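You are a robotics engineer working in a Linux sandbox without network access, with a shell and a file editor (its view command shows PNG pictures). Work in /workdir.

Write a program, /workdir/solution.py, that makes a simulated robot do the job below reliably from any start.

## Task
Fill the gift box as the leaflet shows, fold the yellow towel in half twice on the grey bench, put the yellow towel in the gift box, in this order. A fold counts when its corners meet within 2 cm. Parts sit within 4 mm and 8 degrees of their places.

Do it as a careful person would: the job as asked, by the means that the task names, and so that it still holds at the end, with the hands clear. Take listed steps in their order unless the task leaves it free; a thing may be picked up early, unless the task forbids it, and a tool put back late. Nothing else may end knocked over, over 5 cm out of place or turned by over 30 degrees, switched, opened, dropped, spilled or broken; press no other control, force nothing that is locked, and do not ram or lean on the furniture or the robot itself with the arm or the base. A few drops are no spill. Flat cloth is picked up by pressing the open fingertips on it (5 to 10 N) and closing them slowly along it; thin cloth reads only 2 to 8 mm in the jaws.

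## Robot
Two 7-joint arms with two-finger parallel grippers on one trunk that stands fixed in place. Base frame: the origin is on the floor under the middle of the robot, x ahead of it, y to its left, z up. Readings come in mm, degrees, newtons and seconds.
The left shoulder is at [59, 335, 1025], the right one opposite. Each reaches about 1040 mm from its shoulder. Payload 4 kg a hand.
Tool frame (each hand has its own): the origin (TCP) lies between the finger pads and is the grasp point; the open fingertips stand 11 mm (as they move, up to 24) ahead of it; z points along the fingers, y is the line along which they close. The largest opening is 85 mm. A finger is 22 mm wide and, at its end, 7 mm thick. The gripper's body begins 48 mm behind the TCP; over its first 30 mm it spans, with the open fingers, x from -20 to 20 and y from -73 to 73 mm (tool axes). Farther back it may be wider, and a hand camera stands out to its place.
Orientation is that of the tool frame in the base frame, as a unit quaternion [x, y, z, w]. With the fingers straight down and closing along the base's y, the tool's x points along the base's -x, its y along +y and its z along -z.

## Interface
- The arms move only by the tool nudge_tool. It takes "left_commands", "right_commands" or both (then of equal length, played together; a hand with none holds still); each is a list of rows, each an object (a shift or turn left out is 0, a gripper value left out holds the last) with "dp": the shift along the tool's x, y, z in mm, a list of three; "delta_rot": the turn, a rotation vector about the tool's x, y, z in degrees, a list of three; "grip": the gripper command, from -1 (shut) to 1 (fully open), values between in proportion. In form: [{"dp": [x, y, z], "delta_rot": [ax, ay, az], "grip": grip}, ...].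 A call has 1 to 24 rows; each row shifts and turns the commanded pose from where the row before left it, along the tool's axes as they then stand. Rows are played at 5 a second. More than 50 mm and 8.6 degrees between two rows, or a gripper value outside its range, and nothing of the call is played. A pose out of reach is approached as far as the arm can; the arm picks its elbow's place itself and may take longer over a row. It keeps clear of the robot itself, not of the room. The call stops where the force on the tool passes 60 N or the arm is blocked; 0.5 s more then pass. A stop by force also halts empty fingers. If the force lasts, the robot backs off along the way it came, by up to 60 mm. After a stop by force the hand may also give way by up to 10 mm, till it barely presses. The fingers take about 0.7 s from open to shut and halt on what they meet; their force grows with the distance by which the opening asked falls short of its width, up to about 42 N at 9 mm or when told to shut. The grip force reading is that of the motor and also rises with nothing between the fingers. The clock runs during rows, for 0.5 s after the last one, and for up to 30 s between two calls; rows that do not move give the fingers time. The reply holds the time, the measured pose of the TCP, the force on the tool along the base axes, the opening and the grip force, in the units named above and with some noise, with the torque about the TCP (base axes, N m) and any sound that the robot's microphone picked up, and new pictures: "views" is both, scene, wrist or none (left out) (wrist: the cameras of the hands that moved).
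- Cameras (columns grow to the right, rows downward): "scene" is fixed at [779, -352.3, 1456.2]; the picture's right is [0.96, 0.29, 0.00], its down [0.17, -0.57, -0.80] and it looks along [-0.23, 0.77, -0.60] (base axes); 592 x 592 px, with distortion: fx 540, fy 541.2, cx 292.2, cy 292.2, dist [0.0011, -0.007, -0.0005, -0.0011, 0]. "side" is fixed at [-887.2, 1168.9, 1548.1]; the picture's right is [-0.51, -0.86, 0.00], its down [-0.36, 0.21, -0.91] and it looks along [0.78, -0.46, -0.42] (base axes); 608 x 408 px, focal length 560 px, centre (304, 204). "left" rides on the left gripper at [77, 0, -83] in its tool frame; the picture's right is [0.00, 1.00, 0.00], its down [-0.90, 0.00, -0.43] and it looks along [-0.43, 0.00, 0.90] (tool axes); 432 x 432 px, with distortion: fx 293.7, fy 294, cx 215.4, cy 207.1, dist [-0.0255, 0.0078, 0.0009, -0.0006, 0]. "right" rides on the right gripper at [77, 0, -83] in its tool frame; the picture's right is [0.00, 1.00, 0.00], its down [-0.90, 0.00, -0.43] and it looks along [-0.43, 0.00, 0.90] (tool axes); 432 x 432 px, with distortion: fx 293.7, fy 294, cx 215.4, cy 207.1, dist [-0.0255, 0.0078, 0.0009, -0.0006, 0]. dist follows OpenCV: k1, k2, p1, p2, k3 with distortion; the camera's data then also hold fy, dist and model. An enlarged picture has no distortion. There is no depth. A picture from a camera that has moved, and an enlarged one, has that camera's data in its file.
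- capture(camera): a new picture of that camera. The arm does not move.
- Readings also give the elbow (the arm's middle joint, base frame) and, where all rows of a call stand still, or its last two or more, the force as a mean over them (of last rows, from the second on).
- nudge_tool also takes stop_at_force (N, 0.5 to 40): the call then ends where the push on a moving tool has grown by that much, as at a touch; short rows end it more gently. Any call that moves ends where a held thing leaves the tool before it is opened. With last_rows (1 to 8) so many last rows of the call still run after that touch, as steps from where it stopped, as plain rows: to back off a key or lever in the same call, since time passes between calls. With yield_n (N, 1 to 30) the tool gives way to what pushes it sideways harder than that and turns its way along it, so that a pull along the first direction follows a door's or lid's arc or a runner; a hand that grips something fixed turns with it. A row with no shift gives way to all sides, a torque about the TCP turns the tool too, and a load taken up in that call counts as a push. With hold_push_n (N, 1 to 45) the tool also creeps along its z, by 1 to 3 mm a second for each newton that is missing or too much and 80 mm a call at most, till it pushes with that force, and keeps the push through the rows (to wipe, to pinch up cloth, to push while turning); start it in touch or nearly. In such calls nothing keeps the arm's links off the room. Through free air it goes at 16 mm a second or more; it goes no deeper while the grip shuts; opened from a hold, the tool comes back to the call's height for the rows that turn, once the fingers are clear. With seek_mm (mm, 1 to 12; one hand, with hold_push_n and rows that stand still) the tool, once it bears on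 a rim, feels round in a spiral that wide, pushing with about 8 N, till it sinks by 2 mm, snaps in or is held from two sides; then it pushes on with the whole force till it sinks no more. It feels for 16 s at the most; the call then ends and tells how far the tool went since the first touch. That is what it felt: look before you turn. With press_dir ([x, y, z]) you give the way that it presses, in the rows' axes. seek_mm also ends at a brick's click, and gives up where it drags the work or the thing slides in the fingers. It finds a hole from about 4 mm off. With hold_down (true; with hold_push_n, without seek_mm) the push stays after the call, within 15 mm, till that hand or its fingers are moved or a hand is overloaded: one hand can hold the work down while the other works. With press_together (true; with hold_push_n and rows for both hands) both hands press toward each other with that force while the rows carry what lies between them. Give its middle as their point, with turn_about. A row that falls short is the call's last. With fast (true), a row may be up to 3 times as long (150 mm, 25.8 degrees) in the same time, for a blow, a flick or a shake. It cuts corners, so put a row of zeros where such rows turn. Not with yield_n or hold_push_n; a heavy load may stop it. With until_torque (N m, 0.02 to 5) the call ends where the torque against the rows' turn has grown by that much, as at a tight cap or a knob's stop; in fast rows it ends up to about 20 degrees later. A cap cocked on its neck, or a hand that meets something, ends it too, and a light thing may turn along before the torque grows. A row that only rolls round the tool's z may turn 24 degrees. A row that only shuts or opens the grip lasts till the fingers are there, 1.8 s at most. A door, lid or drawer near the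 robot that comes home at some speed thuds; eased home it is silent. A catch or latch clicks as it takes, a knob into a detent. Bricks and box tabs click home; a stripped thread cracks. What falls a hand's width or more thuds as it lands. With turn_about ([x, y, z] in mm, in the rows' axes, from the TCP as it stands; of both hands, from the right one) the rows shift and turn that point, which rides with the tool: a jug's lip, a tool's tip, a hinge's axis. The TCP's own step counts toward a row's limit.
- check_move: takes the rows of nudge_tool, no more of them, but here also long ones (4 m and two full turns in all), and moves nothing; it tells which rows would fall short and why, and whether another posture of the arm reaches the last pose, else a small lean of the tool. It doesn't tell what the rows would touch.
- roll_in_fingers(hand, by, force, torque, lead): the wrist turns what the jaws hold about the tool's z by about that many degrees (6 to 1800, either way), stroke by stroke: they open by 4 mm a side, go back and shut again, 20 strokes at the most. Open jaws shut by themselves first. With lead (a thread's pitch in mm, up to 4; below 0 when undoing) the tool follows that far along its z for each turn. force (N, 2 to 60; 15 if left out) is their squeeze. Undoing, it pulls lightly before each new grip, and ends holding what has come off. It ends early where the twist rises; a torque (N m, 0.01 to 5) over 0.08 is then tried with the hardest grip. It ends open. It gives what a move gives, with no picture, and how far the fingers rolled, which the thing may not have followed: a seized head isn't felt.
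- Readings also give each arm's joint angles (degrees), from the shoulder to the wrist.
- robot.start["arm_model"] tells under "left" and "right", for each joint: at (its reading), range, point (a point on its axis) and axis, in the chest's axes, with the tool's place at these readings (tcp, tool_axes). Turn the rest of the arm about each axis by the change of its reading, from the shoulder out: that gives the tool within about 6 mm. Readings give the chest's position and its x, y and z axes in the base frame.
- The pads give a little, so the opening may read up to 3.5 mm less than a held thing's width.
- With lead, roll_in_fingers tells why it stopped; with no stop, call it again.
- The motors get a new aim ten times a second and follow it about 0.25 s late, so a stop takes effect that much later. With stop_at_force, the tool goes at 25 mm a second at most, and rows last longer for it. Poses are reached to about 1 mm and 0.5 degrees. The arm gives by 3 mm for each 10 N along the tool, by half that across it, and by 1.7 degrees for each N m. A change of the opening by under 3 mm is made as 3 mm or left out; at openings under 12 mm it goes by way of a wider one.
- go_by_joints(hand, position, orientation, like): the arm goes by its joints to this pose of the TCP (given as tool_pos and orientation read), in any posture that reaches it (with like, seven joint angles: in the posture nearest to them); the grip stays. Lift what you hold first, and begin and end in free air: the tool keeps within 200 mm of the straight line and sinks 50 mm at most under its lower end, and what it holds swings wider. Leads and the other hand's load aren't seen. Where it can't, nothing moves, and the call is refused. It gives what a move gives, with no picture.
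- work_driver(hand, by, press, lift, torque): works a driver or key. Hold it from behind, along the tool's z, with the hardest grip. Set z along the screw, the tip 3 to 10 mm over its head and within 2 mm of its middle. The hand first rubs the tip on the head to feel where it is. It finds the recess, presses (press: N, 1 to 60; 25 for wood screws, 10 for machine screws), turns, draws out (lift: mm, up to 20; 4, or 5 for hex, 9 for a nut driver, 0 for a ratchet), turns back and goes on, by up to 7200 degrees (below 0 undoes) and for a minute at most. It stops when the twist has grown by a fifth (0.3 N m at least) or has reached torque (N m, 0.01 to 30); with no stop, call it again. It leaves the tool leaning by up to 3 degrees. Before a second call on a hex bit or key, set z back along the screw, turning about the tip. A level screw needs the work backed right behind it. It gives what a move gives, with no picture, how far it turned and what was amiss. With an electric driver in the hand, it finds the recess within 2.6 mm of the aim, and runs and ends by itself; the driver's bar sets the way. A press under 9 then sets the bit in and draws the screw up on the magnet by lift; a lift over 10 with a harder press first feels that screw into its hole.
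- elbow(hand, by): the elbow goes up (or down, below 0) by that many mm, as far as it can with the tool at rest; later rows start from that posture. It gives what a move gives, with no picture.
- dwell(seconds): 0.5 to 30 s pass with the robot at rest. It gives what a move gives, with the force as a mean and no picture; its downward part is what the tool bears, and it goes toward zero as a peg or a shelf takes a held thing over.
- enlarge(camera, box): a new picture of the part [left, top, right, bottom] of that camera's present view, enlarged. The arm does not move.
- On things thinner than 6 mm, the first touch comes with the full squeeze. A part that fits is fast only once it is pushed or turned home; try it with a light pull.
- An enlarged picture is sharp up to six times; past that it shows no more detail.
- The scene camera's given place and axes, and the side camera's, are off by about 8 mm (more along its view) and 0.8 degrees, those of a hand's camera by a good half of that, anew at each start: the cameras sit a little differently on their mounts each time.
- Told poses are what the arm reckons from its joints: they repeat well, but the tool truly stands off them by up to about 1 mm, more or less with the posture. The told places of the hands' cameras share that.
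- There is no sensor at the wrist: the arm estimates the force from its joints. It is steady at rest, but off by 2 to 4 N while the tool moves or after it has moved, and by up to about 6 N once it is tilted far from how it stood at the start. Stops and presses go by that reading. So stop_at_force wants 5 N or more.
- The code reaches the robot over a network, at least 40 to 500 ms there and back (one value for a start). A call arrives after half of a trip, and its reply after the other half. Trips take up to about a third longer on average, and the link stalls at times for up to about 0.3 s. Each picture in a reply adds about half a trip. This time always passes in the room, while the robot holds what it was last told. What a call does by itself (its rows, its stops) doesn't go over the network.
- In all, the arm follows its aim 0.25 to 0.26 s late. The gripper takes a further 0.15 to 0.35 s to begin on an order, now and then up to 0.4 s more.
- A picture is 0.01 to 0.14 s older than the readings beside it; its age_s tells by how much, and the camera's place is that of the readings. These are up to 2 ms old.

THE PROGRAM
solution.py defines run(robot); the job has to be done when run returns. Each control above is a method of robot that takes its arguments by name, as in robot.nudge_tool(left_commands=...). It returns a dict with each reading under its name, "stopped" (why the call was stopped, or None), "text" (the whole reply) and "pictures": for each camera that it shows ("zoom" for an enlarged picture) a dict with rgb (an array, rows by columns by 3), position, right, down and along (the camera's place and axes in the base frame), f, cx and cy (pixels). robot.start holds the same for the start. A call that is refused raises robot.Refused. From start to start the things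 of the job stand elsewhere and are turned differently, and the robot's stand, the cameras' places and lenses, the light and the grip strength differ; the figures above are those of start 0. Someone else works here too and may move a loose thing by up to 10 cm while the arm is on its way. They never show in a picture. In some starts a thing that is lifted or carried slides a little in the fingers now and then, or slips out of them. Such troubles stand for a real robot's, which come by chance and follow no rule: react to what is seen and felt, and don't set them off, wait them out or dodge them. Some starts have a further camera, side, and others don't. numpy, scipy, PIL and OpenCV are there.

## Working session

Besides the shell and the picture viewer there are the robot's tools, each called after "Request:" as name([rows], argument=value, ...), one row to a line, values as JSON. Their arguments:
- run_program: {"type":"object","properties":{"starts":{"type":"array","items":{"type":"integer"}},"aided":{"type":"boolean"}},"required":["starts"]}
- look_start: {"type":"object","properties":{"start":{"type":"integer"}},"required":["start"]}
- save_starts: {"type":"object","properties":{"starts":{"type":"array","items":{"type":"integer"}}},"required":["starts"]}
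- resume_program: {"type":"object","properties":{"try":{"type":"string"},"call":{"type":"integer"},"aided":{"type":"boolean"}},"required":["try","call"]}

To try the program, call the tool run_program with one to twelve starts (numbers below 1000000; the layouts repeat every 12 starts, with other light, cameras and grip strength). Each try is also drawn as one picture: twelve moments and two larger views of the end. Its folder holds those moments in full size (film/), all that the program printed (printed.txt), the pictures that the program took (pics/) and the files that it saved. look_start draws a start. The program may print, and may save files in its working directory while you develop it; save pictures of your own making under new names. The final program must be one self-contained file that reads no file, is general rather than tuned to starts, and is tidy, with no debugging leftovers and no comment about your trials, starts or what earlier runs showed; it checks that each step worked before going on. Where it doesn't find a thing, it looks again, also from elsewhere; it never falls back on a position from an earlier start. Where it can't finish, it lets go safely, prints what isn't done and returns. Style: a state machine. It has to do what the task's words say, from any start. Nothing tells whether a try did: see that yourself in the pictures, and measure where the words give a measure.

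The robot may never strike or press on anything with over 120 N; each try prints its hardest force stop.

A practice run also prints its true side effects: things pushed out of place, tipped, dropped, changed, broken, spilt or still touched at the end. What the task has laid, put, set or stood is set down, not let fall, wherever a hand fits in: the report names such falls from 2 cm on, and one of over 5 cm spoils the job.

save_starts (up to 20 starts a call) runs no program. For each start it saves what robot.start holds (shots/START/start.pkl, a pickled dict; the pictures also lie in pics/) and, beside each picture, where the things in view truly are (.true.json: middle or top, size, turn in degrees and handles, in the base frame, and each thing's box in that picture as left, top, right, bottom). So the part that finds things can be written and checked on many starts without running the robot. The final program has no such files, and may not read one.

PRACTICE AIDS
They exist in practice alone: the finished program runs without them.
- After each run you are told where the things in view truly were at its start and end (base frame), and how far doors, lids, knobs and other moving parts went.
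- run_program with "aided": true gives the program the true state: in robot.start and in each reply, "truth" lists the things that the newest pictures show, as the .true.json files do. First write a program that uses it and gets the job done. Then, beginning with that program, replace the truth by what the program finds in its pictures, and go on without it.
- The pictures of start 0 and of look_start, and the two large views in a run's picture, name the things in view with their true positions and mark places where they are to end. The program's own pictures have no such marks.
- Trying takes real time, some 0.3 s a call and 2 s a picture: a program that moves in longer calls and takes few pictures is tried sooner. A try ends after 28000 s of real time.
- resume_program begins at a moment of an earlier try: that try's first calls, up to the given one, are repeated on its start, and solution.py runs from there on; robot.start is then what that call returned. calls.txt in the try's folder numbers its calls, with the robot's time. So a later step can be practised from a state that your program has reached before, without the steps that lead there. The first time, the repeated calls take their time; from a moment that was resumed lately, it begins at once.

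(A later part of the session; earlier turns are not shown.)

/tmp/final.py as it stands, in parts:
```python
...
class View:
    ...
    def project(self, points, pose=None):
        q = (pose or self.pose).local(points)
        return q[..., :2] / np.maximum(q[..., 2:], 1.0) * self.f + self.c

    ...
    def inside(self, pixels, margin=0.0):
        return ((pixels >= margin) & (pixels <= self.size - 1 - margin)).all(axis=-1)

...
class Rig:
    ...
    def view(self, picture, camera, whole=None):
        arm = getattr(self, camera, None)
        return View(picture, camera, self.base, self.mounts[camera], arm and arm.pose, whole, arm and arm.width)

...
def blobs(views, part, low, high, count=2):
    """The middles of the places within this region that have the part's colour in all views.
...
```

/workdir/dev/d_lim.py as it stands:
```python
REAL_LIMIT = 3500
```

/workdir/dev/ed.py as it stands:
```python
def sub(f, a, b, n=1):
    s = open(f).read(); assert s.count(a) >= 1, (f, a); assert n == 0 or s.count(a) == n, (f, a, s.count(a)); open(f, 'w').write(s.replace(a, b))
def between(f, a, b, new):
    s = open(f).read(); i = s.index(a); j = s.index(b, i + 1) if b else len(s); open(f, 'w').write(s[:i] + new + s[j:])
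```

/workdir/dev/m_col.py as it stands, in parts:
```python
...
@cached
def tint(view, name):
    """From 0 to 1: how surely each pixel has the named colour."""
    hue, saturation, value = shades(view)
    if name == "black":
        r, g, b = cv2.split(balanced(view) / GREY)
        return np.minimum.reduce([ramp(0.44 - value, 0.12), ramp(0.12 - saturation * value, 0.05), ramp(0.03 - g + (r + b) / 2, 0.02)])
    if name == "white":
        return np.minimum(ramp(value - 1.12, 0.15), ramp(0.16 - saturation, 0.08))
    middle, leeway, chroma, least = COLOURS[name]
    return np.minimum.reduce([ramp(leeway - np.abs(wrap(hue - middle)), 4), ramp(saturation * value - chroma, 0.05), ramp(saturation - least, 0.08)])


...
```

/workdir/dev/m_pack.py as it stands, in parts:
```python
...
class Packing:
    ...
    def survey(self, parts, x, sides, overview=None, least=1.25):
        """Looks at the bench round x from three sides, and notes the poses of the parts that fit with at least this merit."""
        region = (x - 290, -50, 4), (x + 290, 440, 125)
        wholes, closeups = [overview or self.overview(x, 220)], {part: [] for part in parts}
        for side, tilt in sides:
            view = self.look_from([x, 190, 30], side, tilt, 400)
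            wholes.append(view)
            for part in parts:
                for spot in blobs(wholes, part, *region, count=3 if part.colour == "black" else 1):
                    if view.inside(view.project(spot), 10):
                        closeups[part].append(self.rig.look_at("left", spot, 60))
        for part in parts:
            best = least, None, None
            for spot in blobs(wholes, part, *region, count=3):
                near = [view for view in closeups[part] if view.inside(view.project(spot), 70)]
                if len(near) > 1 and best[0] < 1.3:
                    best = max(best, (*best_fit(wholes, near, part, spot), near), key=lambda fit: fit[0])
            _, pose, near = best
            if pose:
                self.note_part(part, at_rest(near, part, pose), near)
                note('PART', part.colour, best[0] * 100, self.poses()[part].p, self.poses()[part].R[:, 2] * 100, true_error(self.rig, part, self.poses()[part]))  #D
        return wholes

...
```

```bash
cd /workdir/dev; cat lib.py | head -80; cat fake.py | head -80; python3 -c "
from PIL import Image; import glob
for f in sorted(glob.glob('/workdir/runs/053_start205/pics/*.png'))[:100:6]: print(f[-16:], Image.open(f).size)"; grep -c enlar /workdir/runs/053_start205/log.txt; head -90 /workdir/runs/053_start205/log.txt | cut -c1-110 | tail -62
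```

```text
import pickle, glob, json, sys, os
def load(*mods):
    g = sys._getframe(1).f_globals
    for m in mods: exec(compile(open(f'/workdir/dev/{m}.py').read(), m, 'exec'), g)
def pic(path):
    import cv2, numpy as np
    d = json.load(open(path[:-4] + '.json')); d['rgb'] = cv2.imread(path)[..., ::-1].copy(); return d
def views(run, cam=None):
    """(call number, picture dict, reply) of each captured picture of a run"""
    d = glob.glob(f'/workdir/runs/{run}')[0]; log = pickle.load(open(d + '/log.pkl', 'rb'))
    acc = {}
    for i, (n, k, r) in enumerate(log): acc = {**acc, **r}; log[i] = (n, k, acc)
    caps = [(i, c, r) for i, (n, k, r) in enumerate(log) if i for c in r['pictures']]
    fs = sorted(glob.glob(d + '/pics/*.png'), key=lambda f: int(os.path.basename(f).split('_')[0]))[-len(caps):]
    return {i: (pic(f), r) for f, (i, c, r) in zip(fs, caps) if cam in (None, c)}
def wrist(V, k, m, cam='left'):
    g = sys._getframe(1).f_globals; base = g['BENCH'].inverse(); p, r = V[k]
    return g['View'](p, cam, base, m, base * g['Pose'](r[cam + '_tool_pos'], g['Rotation'].from_quat(r[cam + '_orientation']).as_matrix()))
def things(s):
    T = {}
    for f in sorted(glob.glob(f'/workdir/shots/{s}/pics/*.true.json')):
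        for t in json.load(open(f))['things']:
            if 'centre' in t: T[t['name'].split()[0]] = t
    return T
def data30(s):
    """overview, calibration, survey views, zooms {name: [views]} of run 030"""
    import numpy as np
    g = sys._getframe(1).f_globals; base = g['BENCH'].inverse(); m = np.zeros(6)
    V = views(f'030_start{s}'); names = [l.split()[3] for l in open(f'/workdir/runs/030_start{s}/log.txt') if 'ZOOM' in l]; full, zooms = [], {}
    for k in sorted(V):
        p, r = V[k]; T = base * g['Pose'](r['left_tool_pos'], g['Rotation'].from_quat(r['left_orientation']).as_matrix())
        if p['f'] < 300: full.append(g['View'](p, 'left', base, m, T))
        else: zooms.setdefault(names.pop(0), []).append(g['View'](p, 'left', base, m, T, full[-1]))
    return full[:2], full[2:7], full[7:], zooms
def replay(run):
    """{call: View} of a run's left/right pictures, with the calibrated mount taken from the log"""
    import numpy as np, re
    g = sys._getframe(1).f_globals; base = g['BENCH'].inverse(); m = np.zeros(6); out = {}; whole = {}
    for l in open(f'/workdir/runs/{run}/log.txt'):
        if 'CALIB' in l: a, b = re.findall(r'\[([^\[\]]*)\]', l)[-2:]; m[:3] = eval(a); m[3:] = np.radians(eval(b)) / 10
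    for l in open(f'/workdir/runs/{run}/log.txt'):
        if 'MOUNTED' in l: m[:] = eval(l[l.index('MOUNTED') + 8:])
    log = pickle.load(open(f'/workdir/runs/{run}/log.pkl', 'rb'))
    for k, (p, r) in views(run).items():
        cam = log[k][1].get('camera'); hand = cam in ('left', 'right')
        T = base * g['Pose'](r[cam + '_tool_pos'], g['Rotation'].from_quat(r[cam + '_orientation']).as_matrix()) if hand else None
        out[k] = g['View'](p, cam, base, m if cam == 'left' else np.zeros(6), T, whole.get(cam) if log[k][0] == 'enlarge' else None, r[cam + '_width'] if hand else None)
        out[k].truth = {t['name'].split()[0]: t for t in r.get('truth', []) if 'centre' in t}
        if log[k][0] != 'enlarge': whole[cam] = out[k]
    return out

def recal(V):
    """recalibrates the mount of a replay with the present box model"""
    g = sys._getframe(1).f_globals; base = g['BENCH'].inverse(); cal = [V[k] for k in sorted(V) if k <= 19][-5:]; t = cal[-1].truth['gift']
    return g['fit_box'](cal, g['Pose'](g['at_height'](base.apply(t['centre']), 0), g['turn'](g['UP'], t['yaw'] + 45.)), lambda v, b: v.inside(v.project(b.apply(g['EDGE_POINTS'])), 6) & ~g['sample'](g['behind_fingers'](v).astype('f'), v.project(b.apply(g['EDGE_POINTS']))[None])[0].astype(bool), True, (6., 3., 1.5, 1.))[0]
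"""kinematic stand-in for the robot: checks that the arms can follow the rows"""
from lib import *
load('m_geo','m_kin','m_rig','d_exp','m_col','m_out','m_box','m_part','m_hand','m_cloth')
def note(*a): pass
class Fake:
    class Refused(Exception): pass
    def __init__(s,n):
        s.start=pickle.load(open(f'/workdir/shots/{n}/start.pkl','rb')); s.r={k:v for k,v in s.start.items()}
        s.r['truth']=json.load(open(f'/workdir/shots/{n}/pics/000_scene.true.json'))['things']; s.start['truth']=s.r['truth']
        s.K={h:Kinematics(s.start['arm_model'][h],Pose(s.start['chest position'])) for h in('left','right')}
        s.P={h:Pose(s.r[h+'_tool_pos'],Rotation.from_quat(s.r[h+'_orientation']).as_matrix()) for h in s.K}; s.t=0; s.tag=''
    def put(s,h,P,q):
        s.P[h]=P; s.r[h+'_tool_pos']=P.p; s.r[h+'_orientation']=Rotation.from_matrix(P.R).as_quat(); s.r[h+'_joint angles']=q; s.r[h+'_width']=5
    def gap(s):
        A,Bb=[np.vstack([k[0],k[1].backed(60).p]) for k in (s.K[h].skeleton(s.r[h+'_joint angles']) for h in('left','right'))]
        f=lambda X:np.vstack([np.linspace(X[i],X[i+1],12) for i in range(3)])
        return np.linalg.norm(f(A)[:,None]-f(Bb)[None],axis=2).min()
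    def nudge_tool(s,left_commands=None,right_commands=None,**kw):
        runs={}
        for h,rows in(('left',left_commands),('right',right_commands)):
            if not rows: continue
            ps=[s.P[h]]
            for r in rows: ps.append(ps[-1]*Pose(r.get('dp',[0,0,0]),from_rotvec(np.radians(r.get('delta_rot',[0,0,0])))))
            f=s.K[h].follow(ps,np.array(s.r[h+'_joint angles']),True)
            if f is None: print('  FAIL',s.tag,h,BENCH.local(ps[-1].p).round(),[int(s.K[h].follow([p]) is not None) for p in ps],np.round(s.r[h+'_joint angles'])); f=(0,[s.K[h].follow([ps[-1]])[1][0]]*len(ps))
            runs[h]=(ps,f[1]); 
        g=1e9;sl=1e9
        for i in range(len(ps)):
            for h,(p,q) in runs.items(): s.put(h,p[i],q[i]); sl=min(sl,s.K[h].slack(q[i]))
            g=min(g,s.gap())
        s.t+=len(ps)*.2+.6
        if g<120 or sl<3: print('  tight',s.tag,'gap',round(g),'slack',round(sl),str({h:(BENCH.local(s.P[h].p).round().astype(int).tolist(),np.round(s.r[h+'_joint angles']).astype(int).tolist()) for h in s.P}).replace(', ',','))
        return dict(s.r,stopped=None)
    def go_by_joints(s,hand,position,orientation,like):
        print('  swing',s.tag,hand,BENCH.local(position).round(),np.round(like)); s.t+=4
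        s.put(hand,Pose(position,Rotation.from_quat(orientation).as_matrix()),np.array(like)); return dict(s.r,stopped=None)
ics/000_left.png (432, 432)
ics/012_left.png (432, 432)
cs/034_right.png (432, 432)
ics/056_zoom.png (432, 432)
ics/062_zoom.png (432, 432)
ics/073_zoom.png (432, 432)
ics/079_zoom.png (432, 432)
ics/088_zoom.png (432, 432)
ics/094_zoom.png (432, 432)
ics/111_left.png (432, 432)
ics/127_zoom.png (432, 432)
ics/147_left.png (432, 432)
ics/171_zoom.png (432, 432)
ics/196_left.png (432, 432)
ics/214_left.png (432, 432)
ics/237_zoom.png (432, 432)
ics/261_left.png (432, 432)
51
[24 41.7]   . dwell {'seconds': 0.5}    (2s)
[25 41.7]   . captu {'camera': 'right'}    (1s)
[26 44.1]   . nudge  r[539.8, 262.6, 991.6] w85.3 F[-0.7, -1.4, 0.9] J[75, 56, 40, 44, -6, 63, 71]   (3s)
[27 45.2]   . dwell {'seconds': 0.5}    (1s)
[28 45.2]   . captu {'camera': 'right'}    (2s)
[29 48.3]   . nudge  r[639.2, 178.4, 1036.5] w85.3 F[-0.3, -0.8, -0.7] J[55, 50, 41, 45, -38, 65, 15]   (3s)
[30 49.4]   . dwell {'seconds': 0.5}    (2s)
[31 49.4]   . captu {'camera': 'right'}    (2s)
[32 52.7]   . nudge  r[709.4, 71.3, 990.9] w85.3 F[0.6, -0.5, 0.9] J[32, 55, 36, 44, -64, 76, -45]   (3s)
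[33 53.8]   . dwell {'seconds': 0.5}    (1s)
[34 53.8]   . captu {'camera': 'right'}    (2s)
[35 56.2]   . nudge  r[525.7, 256.5, 981.6] w85.3 F[-0.4, -1.7, 0.0] J[88, 71, 79, 42, -30, 71, -110]   (2s)
[36 57.3]   . dwell {'seconds': 0.5}    (1s)
[37 57.3]   . captu {'camera': 'right'}    (2s)
[37 57.3] RCAL [0.94, 0.87, 1.0, 0.93, 0.96] [422.8, 172.9, -0.4] -0.9 [1.1, 0.5, -3.1] [0.0, -4.3, -0.6]
[38 61.4]   . nudge  r[395.7, -169.9, 1001.7] w85.3 F[-0.1, -0.8, -0.2] J[60, 13, 43, 103, -10, 67, 16]   (4s)
[38 61.4] STATE choose
[39 64.0]   . go_by  l[293.7, 669.1, 1157.6] w85.3 F[1.1, -0.9, -1.6] J[-61, 1, -3, 87, -4, 75, 14]   (3s)
[40 64.8]   . nudge  l[293.5, 669.5, 1158.7] w85.3 F[0.5, -1.2, -0.9] J[-61, 1, -3, 87, -4, 75, 14]   (1s)
[41 65.8]   . dwell {'seconds': 0.5}    (1s)
[42 65.8]   . captu {'camera': 'left'}    (1s)
[43 69.5]   . nudge  l[378.8, 563.7, 1041.8] w85.3 F[-1.2, 0.0, -0.5] J[-39, 15, -21, 94, 24, 77, 72]   (4s)
[44 70.6]   . dwell {'seconds': 0.5}    (2s)
[45 70.6]   . captu {'camera': 'left'}    (1s)
[46 70.6]   . enlar {'camera': 'left', 'box': [157, 110, 250, 203]}    (2s)
[47 70.6]   . enlar {'camera': 'left', 'box': [35, 131, 119, 215]}    (1s)
[48 70.6]   . enlar {'camera': 'left', 'box': [113, 108, 203, 198]}    (1s)
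[49 70.6]   . enlar {'camera': 'left', 'box': [198, 84, 297, 183]}    (1s)
[50 70.6]   . enlar {'camera': 'left', 'box': [280, 123, 374, 217]}    (1s)
[51 70.6]   . enlar {'camera': 'left', 'box': [98, 170, 183, 255]}    (1s)
[52 70.6]   . enlar {'camera': 'left', 'box': [284, 0, 416, 132]}    (1s)
[53 70.6]   . enlar {'camera': 'left', 'box': [138, 56, 253, 171]}    (1s)
[54 70.6]   . enlar {'camera': 'left', 'box': [154, 33, 258, 137]}    (1s)
[55 70.6]   . enlar {'camera': 'left', 'box': [185, 65, 282, 162]}    (1s)
[56 76.4]   . nudge  l[289.6, 653.7, 1042.8] w85.3 F[0.8, -3.0, -0.9] J[-54, 10, 2, 97, -1, 69, 11]   (4s)
[57 80.0]   . nudge  l[200.7, 742.4, 1043.4] w85.3 F[1.4, -0.8, -0.1] J[-68, 23, 22, 82, -24, 86, -56]   (4s)
[58 81.0]   . dwell {'seconds': 0.5}    (1s)
[59 81.0]   . captu {'camera': 'left'}    (1s)
[60 81.0]   . enlar {'camera': 'left', 'box': [162, 139, 248, 225]}    (1s)
[61 81.0]   . enlar {'camera': 'left', 'box': [285, 164, 361, 240]}    (1s)
[62 81.0]   . enlar {'camera': 'left', 'box': [202, 153, 283, 235]}    (1s)
[63 81.0]   . enlar {'camera': 'left', 'box': [113, 140, 199, 226]}    (1s)
[64 81.0]   . enlar {'camera': 'left', 'box': [36, 82, 140, 186]}    (1s)
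[65 81.0]   . enlar {'camera': 'left', 'box': [249, 130, 342, 222]}    (1s)
[66 81.0]   . enlar {'camera': 'left', 'box': [42, 183, 123, 263]}    (1s)
[67 81.0]   . enlar {'camera': 'left', 'box': [145, 187, 226, 267]}    (1s)
[68 81.0]   . enlar {'camera': 'left', 'box': [130, 134, 212, 216]}    (1s)
[69 81.0]   . enlar {'camera': 'left', 'box': [143, 164, 218, 238]}    (1s)
[70 85.3]   . nudge  l[186.8, 617.1, 1037.9] w85.3 F[-1.0, -1.5, 0.6] J[-62, -8, 18, 119, -16, 58, -118]   (2s
[71 86.3]   . dwell {'seconds': 0.5}    (1s)
[72 86.3]   . captu {'camera': 'left'}    (1s)
[73 86.3]   . enlar {'camera': 'left', 'box': [148, 130, 237, 219]}    (1s)
[74 86.3]   . enlar {'camera': 'left', 'box': [192, 208, 264, 280]}    (1s)
[75 86.3]   . enlar {'camera': 'left', 'box': [160, 166, 240, 246]}    (1s)
[76 86.3]   . enlar {'camera': 'left', 'box': [111, 88, 208, 184]}    (1s)
[77 86.3]   . enlar {'camera': 'left', 'box': [115, 0, 243, 127]}    (1s)
[78 86.3]   . enlar {'camera': 'left', 'box': [212, 186, 291, 264]}    (1s)
[79 86.3]   . enlar {'camera': 'left', 'box': [0, 39, 116, 155]}    (1s)
[80 86.3]   . enlar {'camera': 'left', 'box': [93, 148, 183, 238]}    (1s)
[81 86.3]   . enlar {'camera': 'left', 'box': [125, 95, 217, 187]}    (1s)
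[82 86.3]   . enlar {'camera': 'left', 'box': [203, 195, 275, 267]}    (1s)
[82 86.3] green [1.66, 0.6, 0.68, 0.64, 1.49, 1.67]
```

```bash
cd /workdir/dev; ls /workdir/runs/053_start205; cat d_rec.py mk; sed -n '/^class Rig/,/def travel/p' m_rig.py | head -150; grep -n "\.cache" m_*.py
```

```text
calls.txt
film
film.png
log.pkl
log.txt
pics
printed.txt
solution.py


import pickle, time as _time, traceback
class TimeUp(BaseException): pass
class Recorder:
    def __init__(s, robot):
        s._r, s.start, s.Refused, s.log, s.n = robot, robot.start, robot.Refused, [], 0
        s.log.append(('start', {}, s.strip(robot.start))); s.t0 = _time.time()
        s.f = open('log.txt', 'w'); s.clock = 0
    def strip(s, r):
        r = dict(r); r['pictures'] = {k: {a: b for a, b in p.items() if a != 'rgb'} for k, p in r.get('pictures', {}).items()}
        return r
    def note(s, *a):
        s.f.write(f'[{s.n} {s.clock:.1f}] ' + ' '.join(str(np.round(x, 1).tolist()) if isinstance(x, (np.ndarray, float)) else str(x) for x in a) + '\n'); s.f.flush()
    def __getattr__(s, name):
        def f(**kw):
            t = _time.time()
            if t - s.t0 > globals().get('REAL_LIMIT', 1300): raise TimeUp()
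            try: r = getattr(s._r, name)(**kw)
            except s.Refused as e:
                s.note('REFUSED', name, str(e)[:300]); raise
            s.n += 1; s.clock = r.get('clock', s.clock)
            s.log.append((name, kw, s.strip(r)))
            hands = [h for h in ('left', 'right') if h + '_commands' in kw or kw.get('hand') == h]
            msg = ' '.join(f"{h[0]}{r[h+'_tool_pos']} w{r[h+'_width']} F{r[h+'_force']} J{[round(a) for a in r[h+'_joint angles']]}" for h in hands if h + '_tool_pos' in r)
            opt = {k: v for k, v in kw.items() if not k.endswith('commands') and k not in ('position', 'orientation', 'like', 'hand')}
            s.note('  .', name[:5], opt or '', msg, r['stopped'] or '', r.get('sound', '') or '', f'({_time.time()-t:.0f}s)')
            odd = [l for l in r['text'].split('\n') if not l.startswith(('clock', 'left_', 'right_', 'chest', 'taken')) and 'joints allow' not in l and 'stops so far' not in l and 'times; it' not in l and l != r['stopped']]
            if odd: s.note('  !', odd)
            return r
        return f
    def save(s):
        s.note('real', _time.time() - s.t0)
        pickle.dump(s.log, open('log.pkl', 'wb'))
note = None
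def run(robot, _run=run):
    global note
    rec = Recorder(robot); note = rec.note
    try: _run(rec)
    except TimeUp: print('time up')
    except Exception:
        rec.note(traceback.format_exc()); print(traceback.format_exc()[-80:])
    finally: rec.save()
#!/bin/sh
cd /workdir/dev; cat m_geo.py m_kin.py m_rig.py d_exp.py "$@" d_rec.py > ../solution.py; python3 -m py_compile ../solution.py; date
class Rig:
    """The robot's controls in the bench's frame: x along its front edge, y away from the robot, z up from its top."""

    def __init__(self, robot, bench):
        self.robot, self.readings, self.base = robot, dict(robot.start), bench.inverse()
        self.left, self.right = Arm(self, "left"), Arm(self, "right")
        self.mounts = {name: np.zeros(6) for name in ("left", "right", "scene", "side")}
        self.lenses = {name: View(p, name, self.base, self.mounts[name]) for name, p in robot.start["pictures"].items()}

    def call(self, control, **arguments):
        reply = getattr(self.robot, control)(**arguments)
        self.readings.update(reply)
        return reply

    def rows(self, paths, speed, spin):
        """Rows that take each arm through its poses, all arms in step; also the pose after each row."""
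        rows, poses = {arm: [] for arm in paths}, {arm: [arm.pose] for arm in paths}
        for goals in zip(*paths.values()):
            legs = {arm: (poses[arm][-1], goal) for arm, goal in zip(paths, goals)}
            count = max(max(norm(b.p - a.p) * 5 / speed, turn_between(a.R, b.R) * 5 / spin) for a, b in legs.values())
            count = max(1, math.ceil(count - 1e-6))
            for arm, (a, b) in legs.items():
                for i in range(count):
                    poses[arm].append(a.towards(b, (i + 1) / count) if i + 1 < count else b)
                    step = poses[arm][-2].inverse() * poses[arm][-1]
                    rows[arm].append({"dp": step.p.tolist(), "delta_rot": np.degrees(to_rotvec(step.R)).tolist()})
        return rows, poses

    def move(self, paths, speed=240.0, spin=41.0, opening=None, **options):
        """Moves the arms along straight legs ({arm: [poses]}, mm/s, deg/s); returns why it stopped, or None.

        Where the hands come very near each other they creep, and stop at a touch."""
        rows, poses = self.rows(paths, speed, spin)
        if opening is not None:
            for arm in paths:
                rows[arm][0]["grip"], arm.opening = grip_command(opening), opening
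        total = len(next(iter(rows.values())))
        gaps = [hands_gap(*pair) for pair in zip(*(poses.get(arm, [arm.pose] * (total + 1)) for arm in (self.left, self.right)))]
        size = 2 if min(gaps[1:]) < 10 else math.ceil(total / math.ceil(total / 24))
        if size == 2 and total > 2: note('NEARHANDS', np.round(gaps).astype(int).tolist())  #D
        for i in range(0, total, size):
            guard = {"stop_at_force": 12} if min(gaps[i + 1:i + size + 1]) < 10 else {}
            reply = self.call("nudge_tool", **{f"{a.name}_commands": rows[a][i:i + size] for a in paths}, **{**guard, **options})
            due = {arm: poses[arm][min(i + size, total)] for arm in paths}
            if not reply["stopped"] and any(arm.misses(due[arm]) for arm in paths):
                self.call("dwell", seconds=1.0)
            if reply["stopped"] or any(arm.misses(due[arm]) for arm in paths):
                return reply["stopped"] or "fell short"
        return None

    def go(self, paths, **options):
        """A move that has to come to its end."""
        why = self.move(paths, **options)
        if why:
            raise Blocked(f"a move was cut short ({why})")

    def reaches(self, arm, poses):
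        """Whether the arm can follow these poses from where it is, by the robot's own check."""
        reply = self.robot.check_move(**{f"{arm.name}_commands": self.rows({arm: poses}, np.inf, np.inf)[0][arm]})
        note('REACHES', reply["text"][:200])  #D
        return "fall short" not in reply["text"]

    def swing(self, arm, pose, like):
        """Goes to a pose in free air by the joints; tells whether there was a way."""
        told = self.base.inverse() * pose
        try:
            why = self.call("go_by_joints", hand=arm.name, position=told.p.tolist(),
                            orientation=Rotation.from_matrix(told.R).as_quat().tolist(), like=[float(a) for a in like])["stopped"]
        except self.robot.Refused:
            return False
        if why:
            raise Blocked(f"the {arm.name} arm was stopped on its way ({why})")
        return True

    def travel(self, arm, goal, then=(), opening=None):
m_col.py:14:        if (function, *key) not in view.cache:
m_col.py:15:            view.cache[(function, *key)] = function(view, *key)
m_col.py:16:        return view.cache[(function, *key)]
m_rig.py:9:        self.camera, self.mount, self.whole, self.opening, self.cache = camera, mount, whole, opening, {}
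```

```bash
cd /workdir/dev; grep -n "tint(" m_*.py | cut -c1-150; grep -n "^@cached" -A1 m_*.py | grep def; python3 - <<'EOF'
from ed import *
sub('m_pack.py', """            best = least, None, None
            for spot in blobs(wholes, part, *region, count=3):
                near = [view for view in closeups[part] if view.inside(view.project(spot), 70)]""",
"""            best, views = (least, None, None), closeups.pop(part)
            for spot in blobs(wholes, part, *region, count=3):
                near = [view for view in views if view.inside(view.project(spot), 70)]""")
sub('m_col.py', """@cached
def tint(""", """def tint(""")
EOF
./mj d_lim.py; time python3 t_mem.py 053_start205 85;  grep -n "Setback" /workdir/runs/053_start205/printed.txt
```

```text
m_box.py:108:    image = np.dstack([2 * tint(view, "navy") - 1, np.clip((shades(view)[2] - 1.0) / 0.15, -1, 1)])
m_col.py:65:def tint(view, name):
m_part.py:143:    own = cv2.morphologyEx(tint(view, colour), cv2.MORPH_CLOSE, np.ones((gap, gap), np.uint8))
m_part.py:144:    others = [tint(view, other.colour) for other in PARTS if other.colour not in (colour, "black")]
m_part.py:341:        pale = ramp(0.3 - shades(view)[1], 0.1) * ~behind_fingers(view) - 0.1 * tint(view, part.colour)
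m_part.py:383:        score, pose = flat_matches(views[0], 2 * tint(views[0], "wood") - 1, BOARD_TOP, pattern)[0]
m_col.py-43-def balanced(view):
m_col.py-59-def shades(view):
m_col.py-65-def tint(view, name):
m_part.py-121-def behind_fingers(view):
m_part.py-128-def off_bench(view):
m_part.py-140-def evidence(view, part):
m_part.py-233-def log_colour(view):
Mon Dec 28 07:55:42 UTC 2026
base 96
25 117 130 4.3 | 50 147 157 6.5 | 75 194 194 8.3 | peak 228 cpu 22.818873492
1:Setback in take: the sticker roll is not where it was.
real	0m20.632s
user	0m21.975s
sys	0m0.958s
```

```bash
cd /workdir/dev; (python3 t_mem.py 053_start205 600 > /tmp/mem205.txt 2>&1 &); for s in 205 207 211 208 210; do echo == $s; cat /workdir/runs/053_start$s/printed.txt | cut -c1-300; done
```

```text
== 205
Setback in take: the sticker roll is not where it was.
Done: the parts are in their places, and the towel lies folded twice in the box.
== 207
Done: the parts are in their places, and the towel lies folded twice in the box.
== 211
Done: the parts are in their places, and the towel lies folded twice in the box.
== 208
Setback in put_in: the box is not where it was.
Setback in fold_once: a move was cut short (stopped in row 20 (right hand): the held thing left the tool; the commanded pose is now the measured one).
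Setback in take_ends: the towel is not in view.
Setback in take_ends: no end of the towel lies free.
time up
== 210
Setback in take: the souvenir cup is not where it was.
Setback in put_in: the souvenir cup slipped from the fingers.
Setback in put_in: the blue face paint stick does not go into its pocket.
time up
```

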